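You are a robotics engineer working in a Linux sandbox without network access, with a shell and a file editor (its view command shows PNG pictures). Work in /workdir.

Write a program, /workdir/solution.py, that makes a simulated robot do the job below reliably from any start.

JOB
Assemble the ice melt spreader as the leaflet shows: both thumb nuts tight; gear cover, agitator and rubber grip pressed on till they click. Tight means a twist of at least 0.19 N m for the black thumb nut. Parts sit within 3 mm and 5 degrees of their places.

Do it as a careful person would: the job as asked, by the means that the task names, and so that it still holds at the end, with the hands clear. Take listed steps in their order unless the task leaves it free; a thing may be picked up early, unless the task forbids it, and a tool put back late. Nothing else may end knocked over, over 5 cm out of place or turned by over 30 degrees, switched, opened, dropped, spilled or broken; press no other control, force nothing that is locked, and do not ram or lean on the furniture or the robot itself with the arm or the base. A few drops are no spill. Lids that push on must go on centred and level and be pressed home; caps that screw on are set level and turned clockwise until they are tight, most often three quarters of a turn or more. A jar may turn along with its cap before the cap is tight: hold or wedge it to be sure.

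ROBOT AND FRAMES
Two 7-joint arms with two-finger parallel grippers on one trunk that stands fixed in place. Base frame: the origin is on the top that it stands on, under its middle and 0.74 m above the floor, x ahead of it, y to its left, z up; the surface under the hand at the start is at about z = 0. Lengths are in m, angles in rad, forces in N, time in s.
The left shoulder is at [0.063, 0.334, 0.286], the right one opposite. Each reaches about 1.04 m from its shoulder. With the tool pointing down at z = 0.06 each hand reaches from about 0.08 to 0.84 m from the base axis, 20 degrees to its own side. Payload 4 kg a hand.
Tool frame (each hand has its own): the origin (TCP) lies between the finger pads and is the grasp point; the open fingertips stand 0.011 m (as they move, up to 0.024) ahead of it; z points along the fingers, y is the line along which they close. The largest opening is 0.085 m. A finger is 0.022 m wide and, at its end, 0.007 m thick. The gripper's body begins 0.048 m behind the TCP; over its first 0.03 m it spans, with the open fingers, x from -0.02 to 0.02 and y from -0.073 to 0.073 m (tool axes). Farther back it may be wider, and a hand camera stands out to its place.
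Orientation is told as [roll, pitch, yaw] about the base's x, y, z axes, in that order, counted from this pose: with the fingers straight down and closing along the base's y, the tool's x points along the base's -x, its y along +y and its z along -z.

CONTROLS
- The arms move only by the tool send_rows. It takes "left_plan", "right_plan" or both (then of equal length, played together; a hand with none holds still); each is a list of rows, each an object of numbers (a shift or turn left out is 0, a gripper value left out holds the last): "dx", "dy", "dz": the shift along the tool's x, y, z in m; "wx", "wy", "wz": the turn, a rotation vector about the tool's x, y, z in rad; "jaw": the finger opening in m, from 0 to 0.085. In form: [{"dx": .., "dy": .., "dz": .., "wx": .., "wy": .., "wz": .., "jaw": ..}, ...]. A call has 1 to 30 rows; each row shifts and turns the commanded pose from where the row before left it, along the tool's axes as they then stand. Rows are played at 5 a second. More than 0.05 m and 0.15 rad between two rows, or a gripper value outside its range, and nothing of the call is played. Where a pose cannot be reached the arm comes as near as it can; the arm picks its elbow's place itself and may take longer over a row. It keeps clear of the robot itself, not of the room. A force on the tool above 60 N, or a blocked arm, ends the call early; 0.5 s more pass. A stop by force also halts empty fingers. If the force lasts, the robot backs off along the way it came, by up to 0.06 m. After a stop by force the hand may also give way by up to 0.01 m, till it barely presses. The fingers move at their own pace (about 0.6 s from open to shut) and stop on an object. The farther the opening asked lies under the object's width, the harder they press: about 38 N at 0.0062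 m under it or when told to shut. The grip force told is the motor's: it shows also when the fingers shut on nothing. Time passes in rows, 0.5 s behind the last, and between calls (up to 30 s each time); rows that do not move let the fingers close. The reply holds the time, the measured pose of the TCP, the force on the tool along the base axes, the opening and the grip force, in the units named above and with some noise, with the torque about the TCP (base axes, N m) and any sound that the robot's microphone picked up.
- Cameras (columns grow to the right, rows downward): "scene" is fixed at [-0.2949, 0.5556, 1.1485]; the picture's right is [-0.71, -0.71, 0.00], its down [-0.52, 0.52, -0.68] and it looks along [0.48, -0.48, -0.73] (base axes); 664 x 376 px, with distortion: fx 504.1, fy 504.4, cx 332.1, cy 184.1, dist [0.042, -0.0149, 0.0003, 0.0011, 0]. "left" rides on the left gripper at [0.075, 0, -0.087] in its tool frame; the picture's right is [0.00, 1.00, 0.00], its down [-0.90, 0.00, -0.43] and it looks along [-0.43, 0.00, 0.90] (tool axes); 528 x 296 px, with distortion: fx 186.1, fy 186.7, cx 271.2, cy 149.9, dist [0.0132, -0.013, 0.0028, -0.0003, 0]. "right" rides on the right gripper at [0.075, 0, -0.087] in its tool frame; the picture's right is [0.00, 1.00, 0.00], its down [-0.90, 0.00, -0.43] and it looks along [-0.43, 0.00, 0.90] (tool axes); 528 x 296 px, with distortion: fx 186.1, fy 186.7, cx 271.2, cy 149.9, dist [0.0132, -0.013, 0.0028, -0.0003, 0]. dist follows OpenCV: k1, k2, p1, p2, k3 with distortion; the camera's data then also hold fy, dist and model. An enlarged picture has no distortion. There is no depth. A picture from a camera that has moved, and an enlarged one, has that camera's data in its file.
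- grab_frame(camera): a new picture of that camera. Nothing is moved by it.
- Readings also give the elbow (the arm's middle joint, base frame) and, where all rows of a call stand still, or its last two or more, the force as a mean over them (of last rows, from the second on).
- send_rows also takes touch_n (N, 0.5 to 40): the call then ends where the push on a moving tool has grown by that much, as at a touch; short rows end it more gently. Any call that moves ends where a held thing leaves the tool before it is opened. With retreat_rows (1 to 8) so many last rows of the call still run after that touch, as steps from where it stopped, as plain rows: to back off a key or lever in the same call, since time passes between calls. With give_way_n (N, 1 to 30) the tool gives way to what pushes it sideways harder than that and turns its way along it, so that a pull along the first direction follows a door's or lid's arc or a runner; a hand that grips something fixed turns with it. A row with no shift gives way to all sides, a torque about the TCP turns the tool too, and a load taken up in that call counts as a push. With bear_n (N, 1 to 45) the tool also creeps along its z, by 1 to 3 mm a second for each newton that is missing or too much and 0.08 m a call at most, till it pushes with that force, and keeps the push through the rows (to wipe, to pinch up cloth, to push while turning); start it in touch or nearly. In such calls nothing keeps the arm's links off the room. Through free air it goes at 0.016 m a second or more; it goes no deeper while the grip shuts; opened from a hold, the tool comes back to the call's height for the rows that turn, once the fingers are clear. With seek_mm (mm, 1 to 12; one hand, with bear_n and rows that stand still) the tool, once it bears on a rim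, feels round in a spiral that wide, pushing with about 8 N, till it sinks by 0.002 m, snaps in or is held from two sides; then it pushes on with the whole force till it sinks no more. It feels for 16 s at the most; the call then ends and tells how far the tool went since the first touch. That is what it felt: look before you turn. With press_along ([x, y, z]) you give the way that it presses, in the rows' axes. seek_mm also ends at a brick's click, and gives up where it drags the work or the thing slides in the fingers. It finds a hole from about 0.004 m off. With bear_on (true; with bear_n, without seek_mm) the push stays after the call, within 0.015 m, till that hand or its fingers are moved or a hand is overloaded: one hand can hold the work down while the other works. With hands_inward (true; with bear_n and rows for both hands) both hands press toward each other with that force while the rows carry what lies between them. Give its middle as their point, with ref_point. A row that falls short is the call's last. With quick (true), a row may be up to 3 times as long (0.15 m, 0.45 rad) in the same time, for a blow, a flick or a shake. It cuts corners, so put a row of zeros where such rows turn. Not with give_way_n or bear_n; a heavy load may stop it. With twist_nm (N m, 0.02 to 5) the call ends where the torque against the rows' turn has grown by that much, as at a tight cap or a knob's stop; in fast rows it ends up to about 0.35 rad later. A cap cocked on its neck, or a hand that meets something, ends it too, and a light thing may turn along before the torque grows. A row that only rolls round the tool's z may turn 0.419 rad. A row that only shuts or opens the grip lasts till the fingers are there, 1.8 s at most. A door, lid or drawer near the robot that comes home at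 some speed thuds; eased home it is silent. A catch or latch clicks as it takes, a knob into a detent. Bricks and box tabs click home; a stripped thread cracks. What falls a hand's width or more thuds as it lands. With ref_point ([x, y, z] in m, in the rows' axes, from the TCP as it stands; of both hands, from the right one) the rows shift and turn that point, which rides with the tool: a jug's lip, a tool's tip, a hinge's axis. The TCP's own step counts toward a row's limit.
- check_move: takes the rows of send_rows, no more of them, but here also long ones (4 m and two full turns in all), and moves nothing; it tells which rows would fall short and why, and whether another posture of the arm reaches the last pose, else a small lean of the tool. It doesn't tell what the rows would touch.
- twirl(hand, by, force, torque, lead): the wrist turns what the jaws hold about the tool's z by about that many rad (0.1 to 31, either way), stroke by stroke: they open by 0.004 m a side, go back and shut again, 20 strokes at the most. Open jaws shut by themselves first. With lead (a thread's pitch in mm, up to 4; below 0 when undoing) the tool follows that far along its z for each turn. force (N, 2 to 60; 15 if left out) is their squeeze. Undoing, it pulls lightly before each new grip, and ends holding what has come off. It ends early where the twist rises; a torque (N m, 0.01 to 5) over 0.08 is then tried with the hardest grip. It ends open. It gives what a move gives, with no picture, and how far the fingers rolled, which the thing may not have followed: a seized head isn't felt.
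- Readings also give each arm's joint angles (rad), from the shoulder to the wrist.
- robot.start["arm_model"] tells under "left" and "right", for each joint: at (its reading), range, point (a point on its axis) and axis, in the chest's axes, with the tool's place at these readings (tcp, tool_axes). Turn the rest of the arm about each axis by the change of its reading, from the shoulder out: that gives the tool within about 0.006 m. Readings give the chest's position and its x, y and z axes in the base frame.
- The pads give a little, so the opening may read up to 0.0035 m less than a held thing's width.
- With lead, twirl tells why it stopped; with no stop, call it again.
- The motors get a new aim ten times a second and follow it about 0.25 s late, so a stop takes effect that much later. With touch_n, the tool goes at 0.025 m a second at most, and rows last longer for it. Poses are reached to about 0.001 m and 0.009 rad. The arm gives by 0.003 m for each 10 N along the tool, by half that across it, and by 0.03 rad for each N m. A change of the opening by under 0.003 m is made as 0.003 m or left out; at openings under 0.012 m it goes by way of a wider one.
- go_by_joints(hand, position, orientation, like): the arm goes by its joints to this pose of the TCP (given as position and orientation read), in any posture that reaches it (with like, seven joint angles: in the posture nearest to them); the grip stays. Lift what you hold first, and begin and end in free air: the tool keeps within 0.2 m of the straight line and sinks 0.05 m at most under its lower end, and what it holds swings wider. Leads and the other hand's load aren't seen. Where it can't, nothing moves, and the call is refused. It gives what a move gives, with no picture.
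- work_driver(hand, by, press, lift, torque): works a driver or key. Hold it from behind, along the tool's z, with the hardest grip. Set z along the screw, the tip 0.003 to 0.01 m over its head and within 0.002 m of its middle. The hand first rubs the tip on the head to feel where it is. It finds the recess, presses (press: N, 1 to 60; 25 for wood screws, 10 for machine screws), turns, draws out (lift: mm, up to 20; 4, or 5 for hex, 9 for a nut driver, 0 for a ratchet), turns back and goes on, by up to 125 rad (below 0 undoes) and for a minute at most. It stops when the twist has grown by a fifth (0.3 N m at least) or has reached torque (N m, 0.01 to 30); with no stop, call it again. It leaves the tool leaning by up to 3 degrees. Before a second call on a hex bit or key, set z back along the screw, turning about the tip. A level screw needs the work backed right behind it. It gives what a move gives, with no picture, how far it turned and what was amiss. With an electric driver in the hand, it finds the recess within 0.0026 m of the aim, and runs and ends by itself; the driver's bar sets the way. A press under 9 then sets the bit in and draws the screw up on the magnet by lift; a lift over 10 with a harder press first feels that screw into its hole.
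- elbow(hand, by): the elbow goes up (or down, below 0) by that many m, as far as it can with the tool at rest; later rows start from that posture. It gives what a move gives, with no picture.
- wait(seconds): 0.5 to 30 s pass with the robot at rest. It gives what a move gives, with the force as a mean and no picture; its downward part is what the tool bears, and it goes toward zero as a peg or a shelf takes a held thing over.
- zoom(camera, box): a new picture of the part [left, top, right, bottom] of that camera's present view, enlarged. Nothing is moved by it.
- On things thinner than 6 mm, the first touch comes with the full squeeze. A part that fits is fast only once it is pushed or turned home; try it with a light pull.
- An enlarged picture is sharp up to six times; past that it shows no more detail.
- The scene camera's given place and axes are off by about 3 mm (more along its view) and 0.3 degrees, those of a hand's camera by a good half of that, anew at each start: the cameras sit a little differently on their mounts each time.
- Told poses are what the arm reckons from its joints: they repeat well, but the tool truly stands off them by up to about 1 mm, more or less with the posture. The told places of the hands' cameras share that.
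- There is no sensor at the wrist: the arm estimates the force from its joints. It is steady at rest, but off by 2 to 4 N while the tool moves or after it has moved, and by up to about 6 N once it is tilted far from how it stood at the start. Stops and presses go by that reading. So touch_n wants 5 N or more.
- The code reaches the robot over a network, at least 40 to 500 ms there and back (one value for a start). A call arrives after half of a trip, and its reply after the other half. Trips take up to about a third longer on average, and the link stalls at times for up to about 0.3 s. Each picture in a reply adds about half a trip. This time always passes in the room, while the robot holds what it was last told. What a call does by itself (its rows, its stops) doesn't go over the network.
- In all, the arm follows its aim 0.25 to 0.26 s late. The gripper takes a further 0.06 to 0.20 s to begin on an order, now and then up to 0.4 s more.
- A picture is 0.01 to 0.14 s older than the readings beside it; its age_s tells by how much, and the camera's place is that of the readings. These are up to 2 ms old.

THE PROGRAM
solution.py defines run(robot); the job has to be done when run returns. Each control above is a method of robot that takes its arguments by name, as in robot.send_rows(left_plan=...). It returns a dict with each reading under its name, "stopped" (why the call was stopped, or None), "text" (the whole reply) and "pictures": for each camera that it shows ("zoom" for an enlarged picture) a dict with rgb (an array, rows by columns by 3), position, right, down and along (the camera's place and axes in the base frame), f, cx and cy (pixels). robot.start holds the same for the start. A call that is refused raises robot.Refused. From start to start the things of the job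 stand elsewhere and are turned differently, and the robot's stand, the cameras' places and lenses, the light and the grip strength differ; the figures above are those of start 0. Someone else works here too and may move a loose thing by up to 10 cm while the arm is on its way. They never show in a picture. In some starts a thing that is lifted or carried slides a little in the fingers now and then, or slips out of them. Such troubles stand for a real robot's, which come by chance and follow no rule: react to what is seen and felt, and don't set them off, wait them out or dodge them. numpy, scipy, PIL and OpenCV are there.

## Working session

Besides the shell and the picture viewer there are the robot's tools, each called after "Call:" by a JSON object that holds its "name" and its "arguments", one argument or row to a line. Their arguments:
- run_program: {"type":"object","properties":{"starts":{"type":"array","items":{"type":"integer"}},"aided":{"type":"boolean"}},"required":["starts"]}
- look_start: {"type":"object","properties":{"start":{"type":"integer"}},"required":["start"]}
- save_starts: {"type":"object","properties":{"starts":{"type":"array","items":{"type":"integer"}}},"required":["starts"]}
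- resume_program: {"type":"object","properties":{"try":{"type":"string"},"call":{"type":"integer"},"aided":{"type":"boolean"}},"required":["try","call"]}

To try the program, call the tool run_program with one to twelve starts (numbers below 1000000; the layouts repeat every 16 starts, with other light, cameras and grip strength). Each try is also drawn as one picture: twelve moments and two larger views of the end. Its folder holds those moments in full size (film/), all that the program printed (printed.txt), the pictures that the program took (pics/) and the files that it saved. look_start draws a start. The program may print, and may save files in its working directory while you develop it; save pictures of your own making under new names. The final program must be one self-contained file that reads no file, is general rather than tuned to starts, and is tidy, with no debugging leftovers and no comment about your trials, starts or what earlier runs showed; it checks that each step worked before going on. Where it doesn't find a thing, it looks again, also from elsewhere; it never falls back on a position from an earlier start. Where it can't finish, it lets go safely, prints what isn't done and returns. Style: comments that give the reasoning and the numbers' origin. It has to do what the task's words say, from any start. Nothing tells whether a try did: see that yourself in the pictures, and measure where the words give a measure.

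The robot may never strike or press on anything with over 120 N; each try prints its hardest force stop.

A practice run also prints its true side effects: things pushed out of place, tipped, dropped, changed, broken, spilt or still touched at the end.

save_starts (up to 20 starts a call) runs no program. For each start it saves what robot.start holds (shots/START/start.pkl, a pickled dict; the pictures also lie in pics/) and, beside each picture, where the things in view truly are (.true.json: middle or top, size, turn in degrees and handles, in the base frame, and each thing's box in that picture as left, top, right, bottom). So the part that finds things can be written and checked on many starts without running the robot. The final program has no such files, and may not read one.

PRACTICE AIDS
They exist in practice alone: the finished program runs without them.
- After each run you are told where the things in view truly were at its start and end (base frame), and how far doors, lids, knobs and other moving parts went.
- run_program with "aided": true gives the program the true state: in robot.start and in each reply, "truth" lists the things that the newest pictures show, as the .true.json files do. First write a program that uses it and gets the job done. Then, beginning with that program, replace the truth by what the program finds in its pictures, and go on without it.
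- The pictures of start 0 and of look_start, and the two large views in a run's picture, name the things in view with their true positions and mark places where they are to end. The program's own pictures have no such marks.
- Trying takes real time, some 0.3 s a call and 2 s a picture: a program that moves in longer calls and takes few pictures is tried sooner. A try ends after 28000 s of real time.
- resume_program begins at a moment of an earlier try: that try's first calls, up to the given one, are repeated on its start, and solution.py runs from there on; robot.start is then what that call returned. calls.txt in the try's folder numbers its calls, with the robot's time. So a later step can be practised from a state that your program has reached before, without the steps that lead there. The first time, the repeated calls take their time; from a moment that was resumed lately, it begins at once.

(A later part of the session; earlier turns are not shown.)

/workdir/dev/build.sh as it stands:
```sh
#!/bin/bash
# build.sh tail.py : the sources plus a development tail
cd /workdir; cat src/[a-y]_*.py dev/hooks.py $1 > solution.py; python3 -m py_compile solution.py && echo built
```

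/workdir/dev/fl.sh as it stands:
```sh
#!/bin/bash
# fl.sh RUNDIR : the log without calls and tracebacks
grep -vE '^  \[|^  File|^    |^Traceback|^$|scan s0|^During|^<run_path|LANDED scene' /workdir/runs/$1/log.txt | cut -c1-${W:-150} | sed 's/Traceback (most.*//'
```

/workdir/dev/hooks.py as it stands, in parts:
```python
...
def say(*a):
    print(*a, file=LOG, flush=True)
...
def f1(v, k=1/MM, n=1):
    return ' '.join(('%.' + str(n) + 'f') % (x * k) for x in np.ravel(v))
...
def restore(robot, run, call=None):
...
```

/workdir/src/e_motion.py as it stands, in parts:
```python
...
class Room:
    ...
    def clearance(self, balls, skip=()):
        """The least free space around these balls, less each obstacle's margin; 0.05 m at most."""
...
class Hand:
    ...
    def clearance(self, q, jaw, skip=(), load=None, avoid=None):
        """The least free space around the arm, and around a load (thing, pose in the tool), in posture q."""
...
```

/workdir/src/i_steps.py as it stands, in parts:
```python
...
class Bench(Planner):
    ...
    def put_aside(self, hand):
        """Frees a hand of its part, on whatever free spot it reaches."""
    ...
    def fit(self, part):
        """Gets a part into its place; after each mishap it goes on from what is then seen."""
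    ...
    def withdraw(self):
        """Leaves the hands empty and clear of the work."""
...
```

```bash
cd /workdir; cat src/h_plan.py; W=200 dev/fl.sh 080_start338 | tail -40; grep -n "^  \[2[78][0-9]\]" runs/080_start338/log.txt | cut -c1-220
```

```text
# ---------------------------------------------------------------- choosing hands and grasps

EASY, AWKWARD = 2.5, 3.5        # costs of a plan; a hand that leans by 30 degrees costs 2


class Planner(Table):
    """Finds the ways in which the parts can be moved without the hands touching anything else."""

    def __init__(self, robot):
        super().__init__(robot)
        self.passages = {}
        self.mishaps = collections.Counter()        # by hand and part; a hand that has failed costs more

    def over_seat(self, part, seat):
        """How far above its seat a part hangs clear of all that stands under it."""
        own, below = apply(seat, part.outline), self.assembly(part).outline()
        near = cdist(below[:, :2], own[:, :2]).min(1) < 20 * MM
        return max(below[near, 2].max() - own[:, 2].min(), part.guides[0]) + 12 * MM

    def passage(self, hand, T, height, jaw, skip, swing=0.0):
        """A cost for going down to the tool pose T from this height above it, and for rolling to and fro
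        there by swing; infinite without room."""
        key = (hand, skip, round(height, 3), round(jaw, 3), (np.round(T, 4) + 0.0).tobytes())
        if key not in self.passages:
            q = hand.arm.solve(T, 0.2)
            room = -1 if q is None else hand.line_clearance([raised(T, height), T], jaw, [skip])
            for angle in (swing, -swing) if swing and room >= 0 else ():
                room = min(room, *(hand.clearance(posture, jaw + 8 * MM, [skip], avoid=hand.other.shoulder)
                                   - (abs(posture[6]) > 2.7) for posture in hand.arm.following(q, turn(z=angle))))
            self.passages[key] = np.inf if room < 0 else strain(hand, q) + max(0.0, 1 - room / 0.008) + 0.15 * swing * q[6] ** 2
        return self.passages[key]

    def take_cost(self, hand, part, T, grasp):
        return self.passage(hand, T @ grasp.pose, HOVER, part.opening(grasp), part)

    def best_seat(self, hand, part, grasp):
        """Of the part's equal seats, the one that the hand reaches best with this grasp, and its cost."""
        height, jaw = self.over_seat(part, part.seat) + 5 * MM, grasp.width + 6 * MM
        return min(((self.passage(hand, self.body.pose @ seat @ grasp.pose, height, jaw, part, part.swing), seat)
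                    for seat in part.seats()), key=FIRST)

    def nearest_seat(self, part):
        return min(part.seats(), key=lambda seat: norm(rotvec(inv(self.body.pose @ seat) @ part.pose)))

    def plan(self, part, T, limit=np.inf):
        """The cost, the hand and the grasp with which the part goes best to its seat, from the pose T if given."""
        best = (limit, None, None)
        for grasp, hand in itertools.product(sorted(part.grasps(), key=lambda grasp: grasp.cost), self.hands):
            cost = grasp.cost + self.mishaps[hand, part]
            if cost < best[0] and grasp.fits:
                cost += 0 if T is None else 0.5 * self.take_cost(hand, part, T, grasp)
                if cost < best[0]:
                    best = min(best, (cost + self.best_seat(hand, part, grasp)[0], hand, grasp), key=FIRST)
        return best

    def free_spots(self, part):
        """Empty places on the table between the things on it, first those that both hands reach well."""
        known = [thing for thing in self.room.things if thing.pose is not None]
        table = hull([thing.centre()[:2] for thing in known] + [point[:2] for point in self.top(-0.1)])
        spots = []
        for x, y, _ in grid(0.36, 0.04) + (0.4, 0, 0):
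            others = [thing for thing in known if thing is not part]
            room = min(thing.shape.distance(apply(inv(thing.pose), [(x, y, 0.01), (x, y, 0.1)])).min() for thing in others)
            if room > part.radius + 0.012 and cv2.pointPolygonTest(table, (x, y), False) > 0:
                spots.append((np.hypot(x - 0.4, y) - 3 * min(room - part.radius, 0.05), np.array([x, y, 0])))
        return [spot for _, spot in sorted(spots, key=FIRST)]

    def takes(self, part, T, grasps):
        """The few best ways (cost, hand, grasp) to take the part from the pose T."""
        takes = [(grasp.cost + self.mishaps[hand, part] + self.take_cost(hand, part, T, grasp), hand, grasp)
                 for grasp in grasps for hand in self.hands]
        return sorted([take for take in takes if take[0] < np.inf], key=FIRST)[:6]

    def put_downs(self, part, takes, rest):
        """For each free spot, the ways (cost, hand, grasp, pose) to put the part down there after these
        takes, so that it lies as it does at the pose rest."""
        for spot in self.free_spots(part)[:25] if takes else []:
            options = []
            for angle in np.arange(12) * 30 * DEG:
                T = shift(*spot) @ turn(z=angle) @ shift(*-part.centre(rest) * (1, 1, 0)) @ rest
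                options.append((*min(((c + self.take_cost(h, part, T, g), h, g) for c, h, g in takes), key=FIRST), T))
            yield sorted([option for option in options if option[0] < np.inf], key=FIRST)

    def detour(self, part, limit):
        """A hand, a grasp and a place to put the part down, from where it goes in at a cost below limit."""
        # Where it has landed close beside something, it may have to be taken off the middle of the pads.
        edgewise = (grasp._replace(pose=shift(*by * MM * unit(np.cross(grasp.pose[:3, 1], part.pose[2, :3]))) @ grasp.pose,
                                   cost=grasp.cost + abs(by) / 4) for grasp in part.grasps() for by in (4, -4, 7, -7, 9, -9))
        takes = self.takes(part, part.pose, part.grasps()) or self.takes(part, part.pose, edgewise)
        for options in self.put_downs(part, takes, part.lying(part.pose)):
            for _, hand, grasp, T in options[:12 if part.period or not part.stands else 1]:
                if self.plan(part, T, limit)[1]:
                    return hand, grasp, T
        return None

    def righting(self, part):
        """A hand, a grasp and a place to put a fallen part down, so that it lies as usual or nearer to that.
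        Where it doesn't yet, a hand has to have room for the next turn."""
        self.passages.clear()
        for rest in part.stages(part.pose):
            takes, final = self.takes(part, part.pose, part.turning(part.pose, rest)), part.outcome(rest) < 0.2
            onward = [] if final or not takes else [grasp for stage in part.stages(rest)[:-1] for grasp in part.turning(rest, stage)]
            for _, hand, grasp, T in itertools.chain.from_iterable(itertools.islice(self.put_downs(part, takes, rest), 8)):
                if final or self.takes(part, T, onward):
                    return hand, grasp, T
        return None

    def dragging(self, part):
        """A hand, its pose with the shut fingertips on the part's top, and a shift that takes the part into the open."""
        points, others = apply(part.pose, part.bulk), [thing for thing in self.known() if thing is not part]
        top = points[points[:, 2] > points[:, 2].max() - 2 * MM]
        top = np.r_[min(top, key=lambda point: norm(point - top.mean(0)))[:2], points[:, 2].max()]

        def room(way):
            return min(thing.shape.distance(apply(inv(thing.pose), points[:200] + way)).min() for thing in others)

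        least = min(room(0) + MM, 5 * MM)
        ways = [way for way in (turn(z=angle)[:3, 0] * 0.05 for angle in np.arange(24) * 15 * DEG)
                if all(room(way * share) > least for share in (0.2, 0.45, 0.7, 1))]
        # Fingers that lean touch with their lower corner.
        poses = [(abs(tilt) / 15, turn(z=yaw) @ turn(y=tilt * DEG) @ DOWN) for yaw in np.arange(12) * 30 * DEG for tilt in (0, 15, -15, 30, -30)]
        poses = [(cost, shift(*top) @ T @ shift(np.sign(round(T[2, 0], 3)) * PAD, 0, -fingertip(0))) for cost, T in poses]
        for way in sorted(ways, key=lambda way: 0.2 * norm((top + way)[:2] - (0.4, 0)) - min(room(way), 0.04))[:4]:
            cost, hand, T = min(((cost + sum(self.passage(hand, at, HOVER, 0.0, part) for at in (T, shift(*way) @ T)), hand, T)
                                 for cost, T in poses for hand in self.hands), key=FIRST)
            if cost < np.inf:
                return hand, T, way
        if part.fallen:
            part.fall()     # its pose may be mistaken
        raise Trouble(f'no hand can get at the {part.name}')

    def hardest(self, T, limit):
        """The highest cost of putting any part in, if the bare body stood at T."""
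        home, poses, worst = self.body.pose, [part.pose for part in self.parts], 0
        self.body.pose = T
        self.passages.clear()
        for part in self.parts:
            worst = max(worst, self.plan(part, None, limit)[0]) if worst < limit else worst
            part.fitted, part.pose = part.seat, T @ part.seat
        for part, before in zip(self.parts, poses):
            part.fitted, part.pose = None, before
        self.body.pose = home
        self.passages.clear()
        return worst

    def better_stand(self):
        """A hand, a grasp and a pose to push the bare body to, if it stands so close to an arm that a
        part is awkward to put in. The smallest push that helps is taken."""
        body, others = self.body, [thing for thing in self.known() if thing is not self.body]
        cost = self.hardest(body.pose, 9)
        if cost < AWKWARD:
            return None
        takes = [(grasp.cost + self.passage(hand, body.pose @ grasp.pose, HOVER, body.opening(grasp), None), hand, grasp)
                 for grasp in body.grasps() for hand in self.hands]
        pushes = itertools.product(grid(45 * MM, 15 * MM), np.array([0, -25, 25, -50, 50]) * DEG)
        best = None
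        for offset, angle in sorted(pushes, key=lambda push: norm(push[0]) + 0.03 * abs(push[1])):
            T = shift(*offset) @ spun(body.pose, angle, body.centre())
            swept = np.vstack([apply(between(body.pose, T, share), body.outline) for share in (0.3, 0.6, 1)])
            if cost > EASY and min(thing.shape.distance(apply(inv(thing.pose), swept)).min() for thing in others) > 10 * MM:
                effort, hand, grasp = min(((c + self.take_cost(h, body, T, g), h, g) for c, h, g in takes), key=FIRST)
                found = self.hardest(T, cost - 0.5) if effort < np.inf else cost
                if found < cost - 0.5:
                    cost, best = found, (hand, grasp, T)
        say('stand', cost, best and (best[0].name, f1((best[2] - body.pose)[:2, 3]), wrap(heading(best[2]) - heading(body.pose)) / DEG))  # DEV
        return best
n74 body s0.80 d -0.7 -0.6 0.0 r -0.1 0.1 0.1
n75 check s0.96 d 0.2 -0.5 0.3 r 0.2 -0.0 -0.2
checked 0.2 0.5 0.3 rot -0.1 0.2 -0.2
== hopper deck: right, tilt 0 cost 0.3
n76 hopper deck s0.96 d -0.6 -0.1 -0.1 r -0.2 -0.0 0.0
n77 hopper deck s0.95 d 0.0 0.1 -0.1 r -0.2 -0.1 -0.0
n78 hopper deck s0.91 d 0.1 -0.1 -0.1 r -0.0 -0.0 -0.0
width 57.2 of 57.0
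n79 gripped s0.91 d -0.1 -0.2 -0.0 r -0.0 -0.1 -0.0
n80 hold s0.97 d 0.3 0.2 -0.3 r 0.1 0.0 -0.0
n81 body s0.75 d 0.4 1.4 -0.2 r 0.1 -0.1 -0.1
n82 spindle s0.94 d -0.1 0.2 -0.0 r -0.1 -0.1 -0.0
n83 body s0.72 d 0.3 -0.1 0.3 r 0.1 -0.2 -0.1
n84 spindle s0.94 d -0.2 0.1 -0.1 r -0.1 -0.1 -0.0
  32 free h 26.9 off 0.1 -0.1 rot -0.1 0.2 -0.1
  12 free h 6.8 off 0.2 0.1 rot -0.1 0.2 -0.1
seat h -0.2 off 0.2 -0.3 rot -0.1 -0.3 0.0
n85 body s0.87 d -0.0 -0.1 0.6 r 0.1 -0.0 0.0
n86 check s1.02 d 0.4 -0.5 -0.1 r -0.7 0.0 -0.0
checked 0.1 0.6 -0.1 rot 0.5 -0.5 -0.0
== black thumb nut: left, tilt 0 cost 1.2
n87 black thumb nut s0.89 d 0.3 -0.3 -0.3 r -0.1 -0.0 -0.0
n88 black thumb nut s0.86 d -0.1 -0.1 -0.4 r -0.1 -0.1 -0.0
n89 black thumb nut s0.88 d -0.1 -0.1 -0.1 r -0.1 0.0 -0.3
width 25.2 of 25.0
n90 gripped s0.90 d -0.2 0.1 0.0 r -0.4 -0.0 -0.1
n91 hold SLID s0.78 d -1.4 0.0 -4.6 r 0.8 -9.2 0.3
MISHAP the black thumb nut has slid in the fingers 
n92 hold SLID s0.76 d -0.8 0.1 -0.9 r -0.9 -18.2 -1.1
MISHAP the left arm was blocked 
MISHAP the left arm was blocked 
MISHAP the left arm was blocked 
MISHAP the left arm was blocked 
MISHAP the left arm was blocked 
MISHAP the left arm was blocked 
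MISHAP the left arm was blocked 
MISHAP the left arm was blocked 
MISHAP the left arm was blocked 
MISHAP the left arm was blocked 
MISHAP the left arm was blocked 
301:  [270] t413 l send_rows  p 98.8 -188.7 27.0 F -2 1 -2 Tz 0.18 w 25.2  
304:  [273] t416 l send_rows  p 99.1 -188.6 46.9 F -2 1 -1 Tz 0.03 w 25.2  
305:  [274] t417 l send_rows  p 98.8 -188.5 117.2 F -1 0 -1 Tz 0.10 w 25.2  
306:  [275] t424 l go_by_joints  p 410.1 -150.4 277.3 F -2 0 -1 Tz 0.09 w 25.2  
307:  [276] t426 l go_by_joints  p 409.7 -150.3 166.5 F -1 -0 -2 Tz 0.16 w 25.2  
323:  [279] t429 l send_rows  p 408.9 -149.8 207.6 F -0 -1 -2 Tz 0.03 w 25.2  
324:  [280] t434 l go_by_joints  p 400.4 -38.7 168.6 F -1 -1 -2 Tz 0.38 w 25.2  
325:  [281] t435 l go_by_joints  p 399.9 -38.7 118.8 F 0 2 0 Tz 0.16 w 25.2  
327:  [284] t440 l send_rows {'touch_n': 8} p 386.3 -51.0 71.8 F -6 -10 4 Tz 0.35 w 25.2 stopped in row 13 (left hand): the arm was blocked (upper arm on something outside) {'the left upper arm leant on something, up to 
```

```bash
cd /workdir; sed -n 318,335p runs/080_start338/log.txt | cut -c1-400; grep -n "^  \[36[0-9]\]" runs/080_start341/log.txt | cut -c1-160; W=200 dev/fl.sh 080_start341 | tail -32
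cat > dev/tail12.py <<'EOF'


def run(robot):
    if abs(robot.start['t'] - 429) < 3:
        b = restore(robot, '080_start338', 279)
        h = b.busy
        say('held', h.held.name, f1(h.q, 1, 2))
        try:
            b.put_aside(h)
        except Trouble as e:
            say('trouble', e, traceback.format_exc())
        say('after', f1(h.q, 1, 2), h.clearance(h.q, h.width))
        b.fit([p for p in b.parts if p.fitted is None][0])
        b.withdraw()
EOF
dev/build.sh dev/tail12.py
```

```text
    ~~~~~~~~~~^^^^^^^^^^^^^^^^^^
  File "solution.py", line 2242, in bring
    raise Askew(f'the {part.name} has slid in the fingers')
<run_path>.Askew: the black thumb nut has slid in the fingers

  [279] t429 l send_rows  p 408.9 -149.8 207.6 F -0 -1 -2 Tz 0.03 w 25.2  
  [280] t434 l go_by_joints  p 400.4 -38.7 168.6 F -1 -1 -2 Tz 0.38 w 25.2  
  [281] t435 l go_by_joints  p 399.9 -38.7 118.8 F 0 2 0 Tz 0.16 w 25.2  
n92 hold SLID s0.76 d -0.8 0.1 -0.9 r -0.9 -18.2 -1.1
  [284] t440 l send_rows {'touch_n': 8} p 386.3 -51.0 71.8 F -6 -10 4 Tz 0.35 w 25.2 stopped in row 13 (left hand): the arm was blocked (upper arm on something outside) {'the left upper arm leant on something, up to 113 N': '', 'hardest press of base, trunk or arm so far': '103 N', 'stops so far': 1}
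MISHAP the left arm was blocked Traceback (most recent call last):
  File "solution.py", line 2566, in fit
    self.put_aside(self.busy)
    ~~~~~~~~~~~~~~^^^^^^^^^^^
  File "solution.py", line 2460, in put_aside
    return self.set_down(hand, options[0][-1])
           ~~~~~~~~~~~~~^^^^^^^^^^^^^^^^^^^^^^
  File "solution.py", line 2436, in set_down
448:  [362] t638 l go_by_joints  p 374.4 160.0 457.2 F 1 -1 0 Tz -0.01 w 85.2  
449:  [363] t642 l go_by_joints  p 112.6 328.7 491.2 F 2 -0 0 Tz 0.06 w 85.2  
450:  [364] t645 r go_by_joints  p 324.3 -248.6 346.3 F -1 -0 0 Tz -0.11 w 85.2  
451:  [365] t648 r go_by_joints  p 321.2 -153.3 103.5 F -0 0 0 Tz 0.07 w 85.2  
468:  [369] t664 l send_rows  p 112.7 328.6 491.2 F 1 -1 0 Tz 0.08 w 85.2  
DROPPED black thumb nut at 419 -10 274 from body -66 187 274 ['carry', 'set_down', 'travel', 'follow', 'leg']
MISHAP the black thumb nut has slipped out 
n111 fallen black thumb nut s0.75 d -0.1 -11.1 -1.5 r -84.5 55.3 81.3
  shares 0.75 0.86 lean 90 roll -4 low 1.2 at 378 -159 14
MISHAP no hand can right the black thumb nut 
n113 fallen black thumb nut s0.82 d 2.6 -16.3 -2.2 r -80.4 64.6 89.6
  shares 0.85 0.82 lean 89 roll 8 low 0.5 at 378 -159 13
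MISHAP no hand can right the black thumb nut 
n115 fallen black thumb nut s0.76 d 0.7 -5.9 -2.1 r -85.2 56.2 80.1
  shares 0.76 0.76 lean 91 roll -4 low 0.3 at 378 -159 13
MISHAP no hand can right the black thumb nut 
n117 fallen black thumb nut s0.76 d 2.7 -12.3 -2.6 r -82.4 58.0 85.7
  shares 0.83 0.76 lean 88 roll 1 low -0.0 at 378 -159 13
MISHAP no hand can right the black thumb nut 
n119 fallen black thumb nut s0.80 d -1.3 3.0 -2.7 r -84.2 59.6 82.7
  shares 0.85 0.80 lean 91 roll -0 low -0.4 at 378 -159 12
MISHAP no hand can right the black thumb nut 
n121 fallen black thumb nut s0.81 d 1.8 -13.9 -2.4 r -83.2 57.0 83.3
  shares 0.83 0.81 lean 89 roll -1 low 0.2 at 378 -159 13
MISHAP no hand can right the black thumb nut 
n123 fallen black thumb nut s0.80 d -5.8 2.2 -4.4 r -84.2 59.4 82.9
  shares 0.86 0.80 lean 91 roll -0 low -2.0 at 378 -159 10
MISHAP no hand can right the black thumb nut 
n125 fallen black thumb nut s0.81 d 2.2 -14.5 -1.9 r -80.3 64.2 89.9
  shares 0.83 0.81 lean 89 roll 7 low 0.8 at 378 -159 13
MISHAP no hand can right the black thumb nut 
n127 fallen black thumb nut s0.71 d -4.2 4.6 -1.4 r 53.4 73.8 -57.4
  shares 0.77 0.71 lean 86 roll -0 low 1.2 at 377 -159 14
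MISHAP no hand can right the black thumb nut 
n129 fallen black thumb nut s0.77 d -4.2 -15.4 3.9 r -74.0 87.8 56.1
  shares 0.77 0.81 lean 108 roll 2 low 2.6 at 376 -162 17
MISHAP no hand can right the black thumb nut 
built
```

Call:
{"name": "resume_program", "arguments": {
  "try": "080_start338",
  "call": 279
}}

```text
start 338: the program ran to its end; ended at 800 s after 133 calls; force stops 0; side effects: none; picture: runs/081_start338/film.png
truly, at the start (base frame, m): spreader body middle [0.373, -0.178, 0.061], turned 136.0 degrees; gear spindle middle [0.338, 0.029, 0.064], turned -47.0 degrees; gear crank middle [0.445, -0.347, 0.025], turned 31.0 degrees; spinner disc middle [0.071, 0.172, 0.011], turned -86.0 degrees; hopper deck middle [0.218, 0.238, 0.009], turned 158.0 degrees; flow disc middle [0.075, -0.097, 0.01], turned -39.0 degrees; hopper middle [0.688, -0.429, 0.04], turned 83.0 degrees; lump sieve middle [0.49, -0.629, 0.012], turned 161.0 degrees; gear cover middle [0.217, -0.021, 0.018], turned 88.0 degrees; black thumb nut middle [0.099, -0.189, 0.008], turned 57.0 degrees; black thumb nut middle [0.142, -0.063, 0.008], turned 25.0 degrees; agitator middle [0.369, -0.409, 0.009], turned -137.0 degrees; rubber grip middle [0.219, -0.361, 0.015], turned 9.0 degrees; spreader leaflet middle [0.526, 0.064, 0.133], turned -47.0 degrees; spindle holder middle [0.338, 0.029, 0.008], turned -47.0 degrees; crank rest middle [0.606, -0.238, 0.027], turned -45.0 degrees
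truly, at the end (base frame, m): spreader body middle [0.375, -0.178, 0.061], turned 135.0 degrees; gear spindle middle [0.357, -0.159, 0.084], turned 76.0 degrees; gear crank middle [0.314, -0.117, 0.038], turned 135.0 degrees; spinner disc middle [0.357, -0.159, 0.097], turned -135.0 degrees; hopper deck middle [0.356, -0.16, 0.119], turned -45.0 degrees; flow disc middle [0.075, -0.097, 0.01], turned -39.0 degrees; hopper middle [0.688, -0.429, 0.04], turned 83.0 degrees; lump sieve middle [0.49, -0.629, 0.012], turned 161.0 degrees; gear cover middle [0.351, -0.155, 0.068], turned 135.0 degrees; black thumb nut middle [0.421, -0.168, 0.121], turned 25.0 degrees; black thumb nut middle [0.142, -0.063, 0.008], turned 25.0 degrees; agitator middle [0.369, -0.409, 0.009], turned -137.0 degrees; rubber grip middle [0.219, -0.361, 0.015], turned 9.0 degrees; spreader leaflet middle [0.526, 0.064, 0.133], turned -47.0 degrees; crank rest middle [0.606, -0.238, 0.027], turned -45.0 degrees; spindle holder middle [0.337, 0.029, 0.008], turned -47.0 degrees
```

```bash
cd /workdir; head -30 runs/081_start338/log.txt | cut -c1-200; grep -c leant runs/081_start338/log.txt; cat src/f_table.py
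```

```text
held black thumb nut 0.94 0.75 0.01 1.06 0.00 1.32 0.09
  [281] t435 l go_by_joints  p 400.5 -37.8 168.5 F 0 3 -1 Tz 0.12 w 25.2  
  [282] t436 l go_by_joints  p 400.0 -38.1 118.5 F -1 0 -2 Tz 0.23 w 25.2  
n1 hold SLID s0.76 d -0.1 0.2 3.0 r -1.3 6.4 0.2
  [285] t442 l send_rows {'touch_n': 8} p 399.7 -37.8 44.1 F -2 -1 -2 Tz 0.14 w 25.2  
  [286] t445 l send_rows {'touch_n': 6} p 399.8 -38.9 25.6 F -2 0 1 Tz 0.17 w 25.2 stopped in row 16 (left hand): TOUCH 
  [287] t447 l send_rows  p 399.8 -38.9 25.5 F -1 -0 -0 Tz 0.17 w 41.1  
  [288] t448 l send_rows  p 399.6 -38.7 115.8 F -1 0 -3 Tz 0.21 w 41.1  
after 0.73 0.59 -0.02 1.72 -0.17 0.72 0.92 0.03523736326330867
== black thumb nut: right, tilt 0 cost 1.1
  [289] t452 l go_by_joints  p 347.4 139.8 402.6 F -0 -1 -1 Tz 0.07 w 41.1  
  [290] t455 l go_by_joints  p 109.8 315.4 491.2 F -1 1 -0 Tz 0.06 w 41.1  
  [291] t456 l go_by_joints  p 112.1 328.1 491.1 F -1 -0 -0 Tz 0.14 w 41.1  
  [292] t461 r go_by_joints  p 354.6 -261.7 411.3 F -1 1 0 Tz 0.15 w 85.3  
  [293] t465 r go_by_joints  p 399.5 -41.9 166.5 F 0 0 -0 Tz 0.08 w 85.3  
  [294] t466 r go_by_joints  p 399.7 -41.1 116.6 F 1 1 1 Tz 0.04 w 85.3  
  [295] t468 r send_rows  p 399.6 -41.0 116.9 F 1 1 1 Tz 0.04 w 43.2  
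n2 black thumb nut s0.79 d 0.2 -1.6 0.0 r -0.1 -0.1 -0.0
  [298] t472 r send_rows {'touch_n': 8} p 399.1 -42.3 61.8 F -1 0 0 Tz 0.20 w 43.2  
n3 black thumb nut s0.81 d 0.1 -0.1 -0.3 r -0.1 -0.1 -0.1
  [300] t476 r send_rows {'touch_n': 8} p 399.8 -42.1 27.0 F 1 0 1 Tz 0.15 w 43.2  
n4 black thumb nut s0.86 d 0.1 0.0 -0.1 r -0.1 -0.0 -0.2
  [302] t477 r send_rows  p 399.9 -42.1 27.2 F 0 0 1 Tz 0.15 w 25.2  
width 25.2 of 25.0
n5 gripped s0.87 d -0.4 0.3 0.0 r 0.1 -0.1 -0.0
  [305] t480 r send_rows  p 399.3 -42.7 47.0 F 0 0 -2 Tz -0.02 w 25.2  
  [306] t481 r send_rows  p 398.9 -42.5 117.2 F -0 0 -0 Tz -0.03 w 25.2  
  [307] t489 r go_by_joints  p 402.3 -177.4 217.0 F 1 1 -1 Tz 0.10 w 25.2  
  [308] t490 r go_by_joints  p 401.8 -176.9 166.6 F 1 -0 0 Tz 0.15 w 25.2  
n6 hold s0.79 d -0.0 -0.0 -0.0 r 0.4 -0.4 -0.0
0


# ---------------------------------------------------------------- how each part is taken

PAD = 11 * MM       # half the width of a finger
HOVER = 0.09        # the hand's height over a grasp when it takes its first close look
# A spiral of offsets that covers a circle of 1.2 mm evenly; the middle is tried twice, with a look between.
DITHER = np.array([np.array([np.cos(2.4 * i), np.sin(2.4 * i), 0]) * 0.4 * MM * np.sqrt(max(i - 1, 0)) for i in range(11)])


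# The tool's pose in the part's frame, the width between the fingers, how poor a choice it is, and
# whether the part can be put in with it or only carried.
Grasp = collections.namedtuple('Grasp', 'pose width cost fits')


def pinch(tilt, width, tips):
    """The tool's pose on a vertical hub at the origin, leaning by tilt degrees about the line along
    which the fingers close, with their lowest corner at the height tips (mm)."""
    T = turn(y=tilt * DEG) @ DOWN
    tip, side = fingertip(width), -np.sign(T[2, 0])
    contact, corner = apply(T, [(side * PAD * abs(np.sin(tilt * DEG)), 0, tip - 5 * MM), (side * PAD, 0, tip)])
    return shift(-contact[0], 0, tips * MM - corner[2]) @ T


def crosswise(tilt, side, width, depth, along, corner=0):
    """The tool's pose across a part that lies with its x axis down. The fingers lean by tilt degrees
    toward the part's -z end and reach depth mm below its axis; their ends lie at z = along mm, or with
    corner = -1 the corner nearer that end does."""
    T = turn(y=(90 + tilt) * DEG) @ turn(z=np.pi * (side < 0))
    ends = apply(T, [(side * PAD, 0, fingertip(width)), (-side * PAD, 0, fingertip(width))])
    at = ends[0] if corner else (ends[:, 0].max(), 0, ends[ends[:, 0].argmax(), 2] if abs(tilt) > 20 else ends[:, 2].mean())
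    return shift(*(np.array([depth, 0, along]) * MM - at)) @ T


def round_place(z0, z1, width):
    """A place to pinch: points midway between the fingers, so spaced that ten of them make a firm hold,
    the direction in which the fingers close (None: any way across the z axis), and the width."""
    return np.arange(z0 + 0.5, z1)[:, None] * MM * UP, None, width * MM


def flat_place(xs, ys, zs, direction, width, T=np.eye(4)):
    return apply(T, np.array(list(itertools.product(xs, ys, zs))) * MM), T[:3, :3] @ direction, width * MM


class Loose(Thing):
    """A thing that stands loose on the table. It has this colour, and it looks the same again after a
    turn by period degrees (0: after any turn)."""

    plain = 0.72        # the share of its edges that tells it from anything else on the table
    play = (0.7 * MM, 0.004)        # the doubt in its height and its lean while it lies as usual

    def __init__(self, name, shape, colour, period):
        super().__init__(name, shape)
        self.colour, self.period = colour, period * DEG
        self.lost = True                # it has to be looked for; its last pose tells where to begin
        self.fallen = False             # it may lie any way up
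        self.fitted = None              # its pose in the body's frame once it is mounted there
        self.lead = 0.0                 # by what share of its edges its pose has beaten the look-alike

    def mark(self):
        """The points that enclose what has its colour."""
        return self.outline

    def rests(self):
        """The ways in which it may lie on the table, as poses at the origin."""
        return [np.eye(4)]

    def spins(self, rest):
        """Headings to try for it, so close that none of its points moves by over 8 mm between two."""
        period = self.period if lean(rest) < 0.1 else 2 * np.pi
        step = 15 * DEG if self.fallen else min(8 * MM / self.radius, 15 * DEG)
        return np.linspace(0, period, 1 + int(period / step), endpoint=False)

    def freedom(self):
        """How far a fit may move it from a fair guess."""
        height, tilt = (1.5 * MM, 0.05) if self.fallen else self.play
        return 3 * MM, 3 * MM, height, tilt, tilt, 0.1

    def fit_frame(self, T):
        return shift(*self.centre(T))

    def opening(self, grasp):
        """How far the fingers are opened to take it; within the assembly there is little room."""
        return min(grasp.width + (18 if self.fitted is None else 9) * MM, WIDE)

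    def twin(self, T):
        """Another pose in which it looks much like it does at T, if there is one."""
        return None


class Body(Loose):
    placed = False      # whether it has been pushed to a better stand, or needs none
    plain = 0.68        # it has many edges, so chance matches fewer of them

    def twin(self, T):
        return T @ turn(z=np.pi)

    def grasps(self):
        """It can be pushed over the table by the gearbox's flat sides."""
        return [Grasp(shift(x * MM) @ turn(z=yaw) @ pinch(tilt, 68 * MM, 38), 68 * MM, abs(tilt) / 15 + abs(x) / 20, False)
                for x in (-6, 0, 6) for yaw in (0, np.pi) for tilt in (0, 12, -12, 24, -24)]


class Part(Loose):
    """A part that stands on the table and is taken from above by a round hub.

    seat is its pose in the body's frame. width is the hub's, tips the fingertips' height on the part,
    and guides the heights above its seat at which it meets a shaft, post or rim (all in millimetres)."""

    stands = True
    swing = 0.0         # how far the hand rolls to and fro at the seat
    dip = 4.5 * MM      # how far it is lowered past a guide before it counts as through
    tilts = (0, 15, -15, 30, -30, 45, -45)

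    def __init__(self, name, shape, colour, period, seat, width, tips, guides, clicks=False, on_spindle=False):
        super().__init__(name, shape, colour, period)
        self.seat, self.clicks, self.on_spindle = seat, clicks, on_spindle
        self.width, self.tips, self.guides = width * MM, tips, np.array(guides) * MM
        self.clicked = False

    def is_on(self):
        """Whether it is so far on that it is only to be set right, since pulling might lift the body."""
        height = np.inf if self.fitted is None else self.fitted[2, 3] - self.seat[2, 3]
        return self.clicked or height < (self.guides[-1] - 1.5 * MM if self.clicks else 5 * MM)

    def usable(self, hold):
        """Whether it can be put in while it has this pose in the tool frame."""
        return True

    def grasps(self):
        return [Grasp(turn(z=yaw) @ pinch(tilt, self.width, self.tips), self.width, abs(tilt) / 15, True)
                for tilt in self.tilts for yaw in np.arange(24) * 15 * DEG]

    def seats(self):
        """The poses in the body's frame that all count as its seat."""
        return [self.seat @ turn(z=a) for a in np.arange(0, 2 * np.pi - 1e-6, self.period or 15 * DEG)]

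    def asides(self, guide):
        """Where it is tried at a guide, one after the other, as offsets in the body's frame. The spindle's
        chamfer finds a hole from 1.5 mm off, so the tries may lie farther apart there."""
        return DITHER * (2.5 if self.on_spindle and guide == self.guides[0] else 1)

    def misses(self, T):
        """Other poses in which it may have come to rest when it was meant to take the pose T."""
        return []

    def lying(self, T):
        """Its pose when it lies as usual on the bare table, at the place and heading of T."""
        return upright(*T[:2, 3], heading(T))

    def squeezed(self, direction, width):
        """Its shape between fingers that close along this direction and stand so far apart."""
        return self.shape

    # -- after a fall

    def fall(self):
        self.lost, self.fallen, self.fitted, self.pose = True, True, None, self.lying(self.pose)

    def resting(self, tilt, spin=0.0):
        """The pose at the origin in which it touches the table, with this lean and this roll."""
        T = turn(y=tilt) @ turn(z=spin)
        return raised(T, -apply(T, self.corners)[:, 2].min())

    def tumbles(self):
        """Poses in which it touches the table, about 15 degrees apart."""
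        return [self.resting(tilt, spin) for tilt in np.arange(13) * 15 * DEG
                for spin in np.linspace(0, self.period, max(1, round(self.period * np.sin(tilt) / (15 * DEG))), endpoint=False)]

    def tipped(self, T):
        """By what angle it is tipped from lying as usual, at the pose T."""
        usual = self.lying(T)
        return np.arccos(min(T[2, :3] @ usual[2, :3], 1)) if self.period else abs(lean(T) - lean(usual))

    def bulk(self):
        """Points spread evenly through its solids."""
        points = np.random.default_rng(0).uniform(self.corners.min(0), self.corners.max(0), (20000, 3))
        return points[self.shape.distance(points) == 0][:1000]

    def outcome(self, T):
        """By what angle it ends tipped if it is let go at the pose T, and topples till its middle lies lowest."""
        up, arms = T[2, :3], self.bulk.mean(0) - self.corners
        for _ in range(40):
            tries = unit(up + grid(0.06, 0.03, np.eye(3)))
            up = tries[(arms @ tries.T).max(0).argmin()]
        return round(self.tipped(self.resting(np.arccos(up[2]), np.arctan2(up[1], -up[0]))), 1)

    def stages(self, T):
        """The ways to put it down from the pose T, the best first: as usual, part of the way there (leaning
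        so little that it tips upright, or on its side), and lastly just as it is."""
        spins = [roll(T), *np.arange(0, 2 * np.pi, np.pi / (2 if self.period else 4))]
        sides = [self.resting(tilt * DEG, spin) for tilt in (30, 55, 90) for spin in spins]
        nearer = [side for side in sides if max(self.tipped(side), self.outcome(side)) < self.tipped(T) - 0.3]
        return [self.lying(T), *sorted(nearer, key=self.outcome), self.resting(lean(T), roll(T))]

    def places(self):
        return [round_place(0, self.corners[:, 2].max() / MM, self.width / MM)]

    def turning(self, A, B):
        """Grasps that suit it both at the pose A and at the pose B. The fingers close along a line that
        is nearly level at both, and the hand leans by about half of the turn at each, 66 degrees at most."""
        downs, found = -np.array([A[2, :3], B[2, :3]]), []
        around = [turn(z=roll(A) + angle)[1, :3] for angle in np.arange(24) * 15 * DEG]
        for points, direction, width in self.places():
            for y in around if direction is None else (direction, -direction):
                skew, middle = np.abs(downs @ y).max(), unit(np.cross(y, np.cross(downs.sum(0), y)))
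                for angle in (0, 12, -12, 24, -24) if skew < 0.45 else ():
                    z = apply(turn(*y * angle * DEG), middle)
                    tilt = np.arccos(min(1, (downs @ z).min()))
                    if tilt < 66 * DEG:
                        axes = pose(np.c_[np.cross(y, z), y, z])
                        found += self.pinches(Grasp(axes, width, tilt / (30 * DEG) + 5 * skew, False), points, downs)
        return found

    def pinches(self, grasp, points, downs):
        """The grasp, shifted to where it holds these points best, or nothing. With each of the directions
        in downs pointing down, the fingers stay off the table and the hand comes down clear of the part."""
        local, half = points @ grasp.pose[:3, :3], self.opening(grasp) / 2
        tips = local.mean(0) + grid(np.ptp(local, axis=0).max() / 2 + 18 * MM, 2 * MM, np.eye(3)[::2])
        across, behind = local[:, 0] - tips[:, :1], tips[:, 2:] - local[:, 2]
        held = (np.abs(across) < PAD - MM) & (behind > MM) & (behind < 30 * MM)
        count = held.sum(1)
        # The best hold has its points in the middle of the pads, 8 mm behind their ends.
        astray = np.hypot((across * held).sum(1), ((behind - 8 * MM) * held).sum(1)) / np.maximum(count, 1)
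        costs = 3 * np.maximum(1 - count / min(10, len(points)), 0) + astray / (15 * MM)
        own = downs @ grasp.pose[:3, :3]
        room = (self.corners @ downs.T).max(0) - tips @ own.T - np.abs(own) @ (PAD, half + 8 * MM, 0)
        good = np.flatnonzero((room.min(1) > 1.5 * MM) & (count >= min(4, len(points))))
        shut, wide = hand_balls(round(grasp.width + 6 * MM, 3)), hand_balls(round(2 * half, 3))
        for i in good[np.argsort(costs[good])]:
            T = grasp.pose @ shift(*tips[i] - fingertip(grasp.width) * UP)
            # The higher the hand, the less well does it know where the part is.
            way = [(shut, T, 1.5 * MM)] + [(wide, shift(*-down * height) @ T, min(1.5 * MM + 0.1 * height, 4 * MM))
                                           for height in np.arange(0, HOVER, 8 * MM) for down in downs]
            if all((self.shape.distance(apply(at, balls[:, :3])) - balls[:, 3]).min() > least for balls, at, least in way):
                return [grasp._replace(pose=T, cost=grasp.cost + costs[i])]
        return []


class Spindle(Part):
    """It cannot stand by itself. Once it has left its holder, it goes in straight from where it lies."""

    def fall(self):
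        self.set_shape(spindle_shape((10, 19)))
        self.plain, self.play = 0.62, (0.7 * MM, 0.01)      # bare steel mirrors the table
        super().fall()

    def lying(self, T):
        """It lies on its gear and on its upper end."""
        return upright(*T[:2, 3], bearing(T)) @ self.resting(94.5 * DEG, roll(T))

    def places(self):
        return [round_place(z - 8, z + 8, 8) for z in (50, 70, 90)]

    def grasps(self):
        if lean(self.pose) < 1:
            return super().grasps()
        return self.turning(self.pose, self.pose) + [grasp._replace(fits=True) for grasp in self.turning(self.pose, np.eye(4))]


class Cover(Part):
    """Its boss twists in the fingers at the first touch, and the skirt fits within a degree only. So it
    is taken across its flat sides, by a hand that leans out of the spindle's way."""

    def grasps(self):
        sides = [Grasp(shift(x * MM) @ turn(z=yaw) @ pinch(tilt, 68 * MM, 9), 68 * MM, abs(x - 5) / 15 + abs(tilt) / 40, True)
                 for x in (-9, -3, 3, 9, 15, 21) for yaw in (0, np.pi) for tilt in (12, -12, 20, -20, 28, -28, 36, -36)]
        return sides + [grasp._replace(cost=grasp.cost + 5) for grasp in super().grasps()]

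    def places(self):
        heights = range(2, 25, 4)
        return [flat_place(range(-8, 22, 4), [0], heights, (0, 1, 0), 68), round_place(27, 36, 22),
                flat_place([7.2], [-18, -14, -10, 10, 14, 18], heights, (1, 0, 0), 72.4)]

    def twin(self, T):
        return nudge(T, (0, 0, 0, 0, 0, np.pi), T @ shift(*self.middle))


class Nut(Part):
    """The wrist can turn it only if the fingers stand along its axis."""

    plain = 0.62        # its knurled rim is no clean edge
    swing = 1.2

    def grasps(self):
        return [grasp._replace(fits=grasp.cost == 0) for grasp in super().grasps()]

    def is_on(self):
        return self.fitted is not None and self.fitted[2, 3] - self.seat[2, 3] < self.guides[0] + 2 * MM

    def usable(self, hold):
        return lean(hold @ DOWN) < 4 * DEG and norm(hold[:2, 3]) < 2.5 * MM


class FlowDisc(Part):
    def places(self):
        return [round_place(0, 3, 50), round_place(3, 19, 16.6)]


class Agitator(Part):
    def places(self):
        return [round_place(8, 18, 16.8), flat_place([0], [0], range(1, 8), (1, 0, 0), 44)]


class Hopper(Part):
    """It is wider than the jaws open, so they pinch the wall of its rim."""

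    def grasps(self):
        return [Grasp(turn(z=yaw) @ shift(y=side * 60.5 * MM) @ pinch(tilt, self.width, self.tips), self.width, abs(tilt) / 15, True)
                for tilt in self.tilts[:5] for side in (-1, 1) for yaw in np.arange(24) * 15 * DEG]

    def places(self):
        return [round_place(0, 14, 64)] + [flat_place([0], [60.5], np.arange(62, 80, 1.5), (0, 1, 0), 3, turn(z=a))
                                           for a in np.arange(24) * 15 * DEG]


class Crank(Part):
    """It is taken by the flat sides of its arm: anywhere else the hand would meet the body's posts."""

    play = (1.5 * MM, 0.05)
    stands = False
    dip = 8 * MM        # its collars meet the gearbox's wall first, and its axle the notches 3 mm lower

    def mark(self):
        return self.outline[self.outline[:, 2] > 68 * MM]       # only its knob is red

    def rests(self):
        return [self.lying(turn(y=90 * DEG)), shift(z=50 * MM) @ turn(y=90 * DEG)]

    def lying(self, T):
        """Out of its rest it lies on its gear and its knob, and its axle rises by 21 degrees."""
        return upright(*T[:2, 3], bearing(T), 18.5 * MM) @ turn(y=69 * DEG)

    def asides(self, guide):
        """The round axle finds the notches by itself, but the collars leave the wall only 1.2 mm a side."""
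        return np.array([0, -0.9, 0.9, 0])[:, None] * (MM, 0, 0)

    def stages(self, T):
        """Let go part of the way there, it rolls over onto its side."""
        return [self.lying(T), self.resting(lean(T), roll(T))]

    def misses(self, T):
        """It may lie in the fork with a collar on top of the wall."""
        return [nudge(T, (0, 0, 0, 0, 9 * DEG, 0), T @ shift(z=52 * MM))]

    def grasps(self):
        # With side 1 the camera looks down on the gear. The pad's corner stays 3 mm off the fork.
        found = [Grasp(crosswise(tilt, side, self.width, 14, 58.5, -1), self.width, abs(tilt - 20) / 15 + 1.5 * (side < 0), True)
                 for tilt in (0, 10, 20, 30, 40) for side in (1, -1)]
        # Just to move it, the round sleeve on its axle allows the hand to lean any way.
        return found + [Grasp(turn(z=spin * DEG) @ crosswise(tilt, side, self.width, 10, 37), self.width,
                              1 + abs(tilt - 20) / 20 + abs(spin) / 20, False)
                        for tilt in (-25, -10, 5, 20, 35, 50) for side in (1, -1) for spin in (0, -18, 18, -35, 35)]

    def places(self):
        gear = grid(18 * MM, 2.5 * MM) + 2.75 * MM * UP
        return [round_place(27, 46, 14.5), (gear, UP, 5.5 * MM)]


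class Grip(Part):
    """It lies on its side (its x axis down) and has to stand, so the tool leans halfway at both ends."""

    play = (0.7 * MM, 0.01)
    stands = False

    def rests(self):
        return [self.lying(turn(y=90 * DEG))]

    def lying(self, T):
        return upright(*T[:2, 3], bearing(T), 14.5 * MM) @ turn(y=90 * DEG)

    def twin(self, T):
        return nudge(T, (0, 0, 0, np.pi, 0, 0), T @ shift(*self.middle))

    def squeezed(self, direction, width):
        """The hollow rubber goes oval over its whole length."""
        return Group([(self.shape, pose(np.eye(3) - (1 - width / (29.4 * MM)) * np.outer(direction, direction)))])

    def grasps(self):
        return [Grasp(turn(z=spin * DEG) @ crosswise(tilt, side, self.width, 5.5 if spin else 11.5, along), self.width,
                      abs(tilt - 45) / 20 + (60 - along) / 30 + abs(spin) / 15 + 0.5 * (side < 0), tilt > 20 and along > 40)
                for tilt in (45, 35, 55, 25, 10, -10, -30) for along in (60, 45, 28) for side in (1, -1)
                for spin in (0, -15, 15)]


def part_list():
    """The parts in the leaflet's order."""

    def at(z, xy=(0, 0)):
        return shift(xy[0] * MM, xy[1] * MM, z * MM)

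    return [
        Spindle('gear spindle', spindle_shape(), 'plain', 30, at(25.2), 8, 92, [9.8]),
        Crank('gear crank', crank_shape(), 'red', 360, at(50, (15.25, 0)) @ turn(y=90 * DEG), 14.5, 0, [11.5]),
        Cover('gear cover', cover_shape(), 'plain', 360, at(50), 22, 27.8, [68.5, 6], clicks=True, on_spindle=True),
        Part('spinner disc', spinner_shape(), 'orange', 90, at(86), 20, 12.5, [56.5], on_spindle=True),
        Part('hopper deck', deck_shape(), 'plain', 180, at(110), 57, 6.5, [32, 12], on_spindle=True),
        *[Nut('black thumb nut', nut_shape(), 'plain', 0, at(114, stud), 25, 3, [8]) for stud in STUDS],
        FlowDisc('flow disc', flow_disc_shape(), 'yellow', 180, at(114), 16.6, 8, [28], on_spindle=True),
        Agitator('agitator', agitator_shape(), 'red', 180, at(133), 16.8, 9, [9], clicks=True, on_spindle=True),
        Grip('rubber grip', grip_shape(), 'plain', 0, at(28, GRIP_POST), 28, 0, [83], clicks=True),
        Hopper('hopper', hopper_shape(), 'blue', 0, at(114), 3, 65, [13]),
        Part('lump sieve', sieve_shape(), 'mesh', 30, at(172), 16, 9, [22]),
    ]
```

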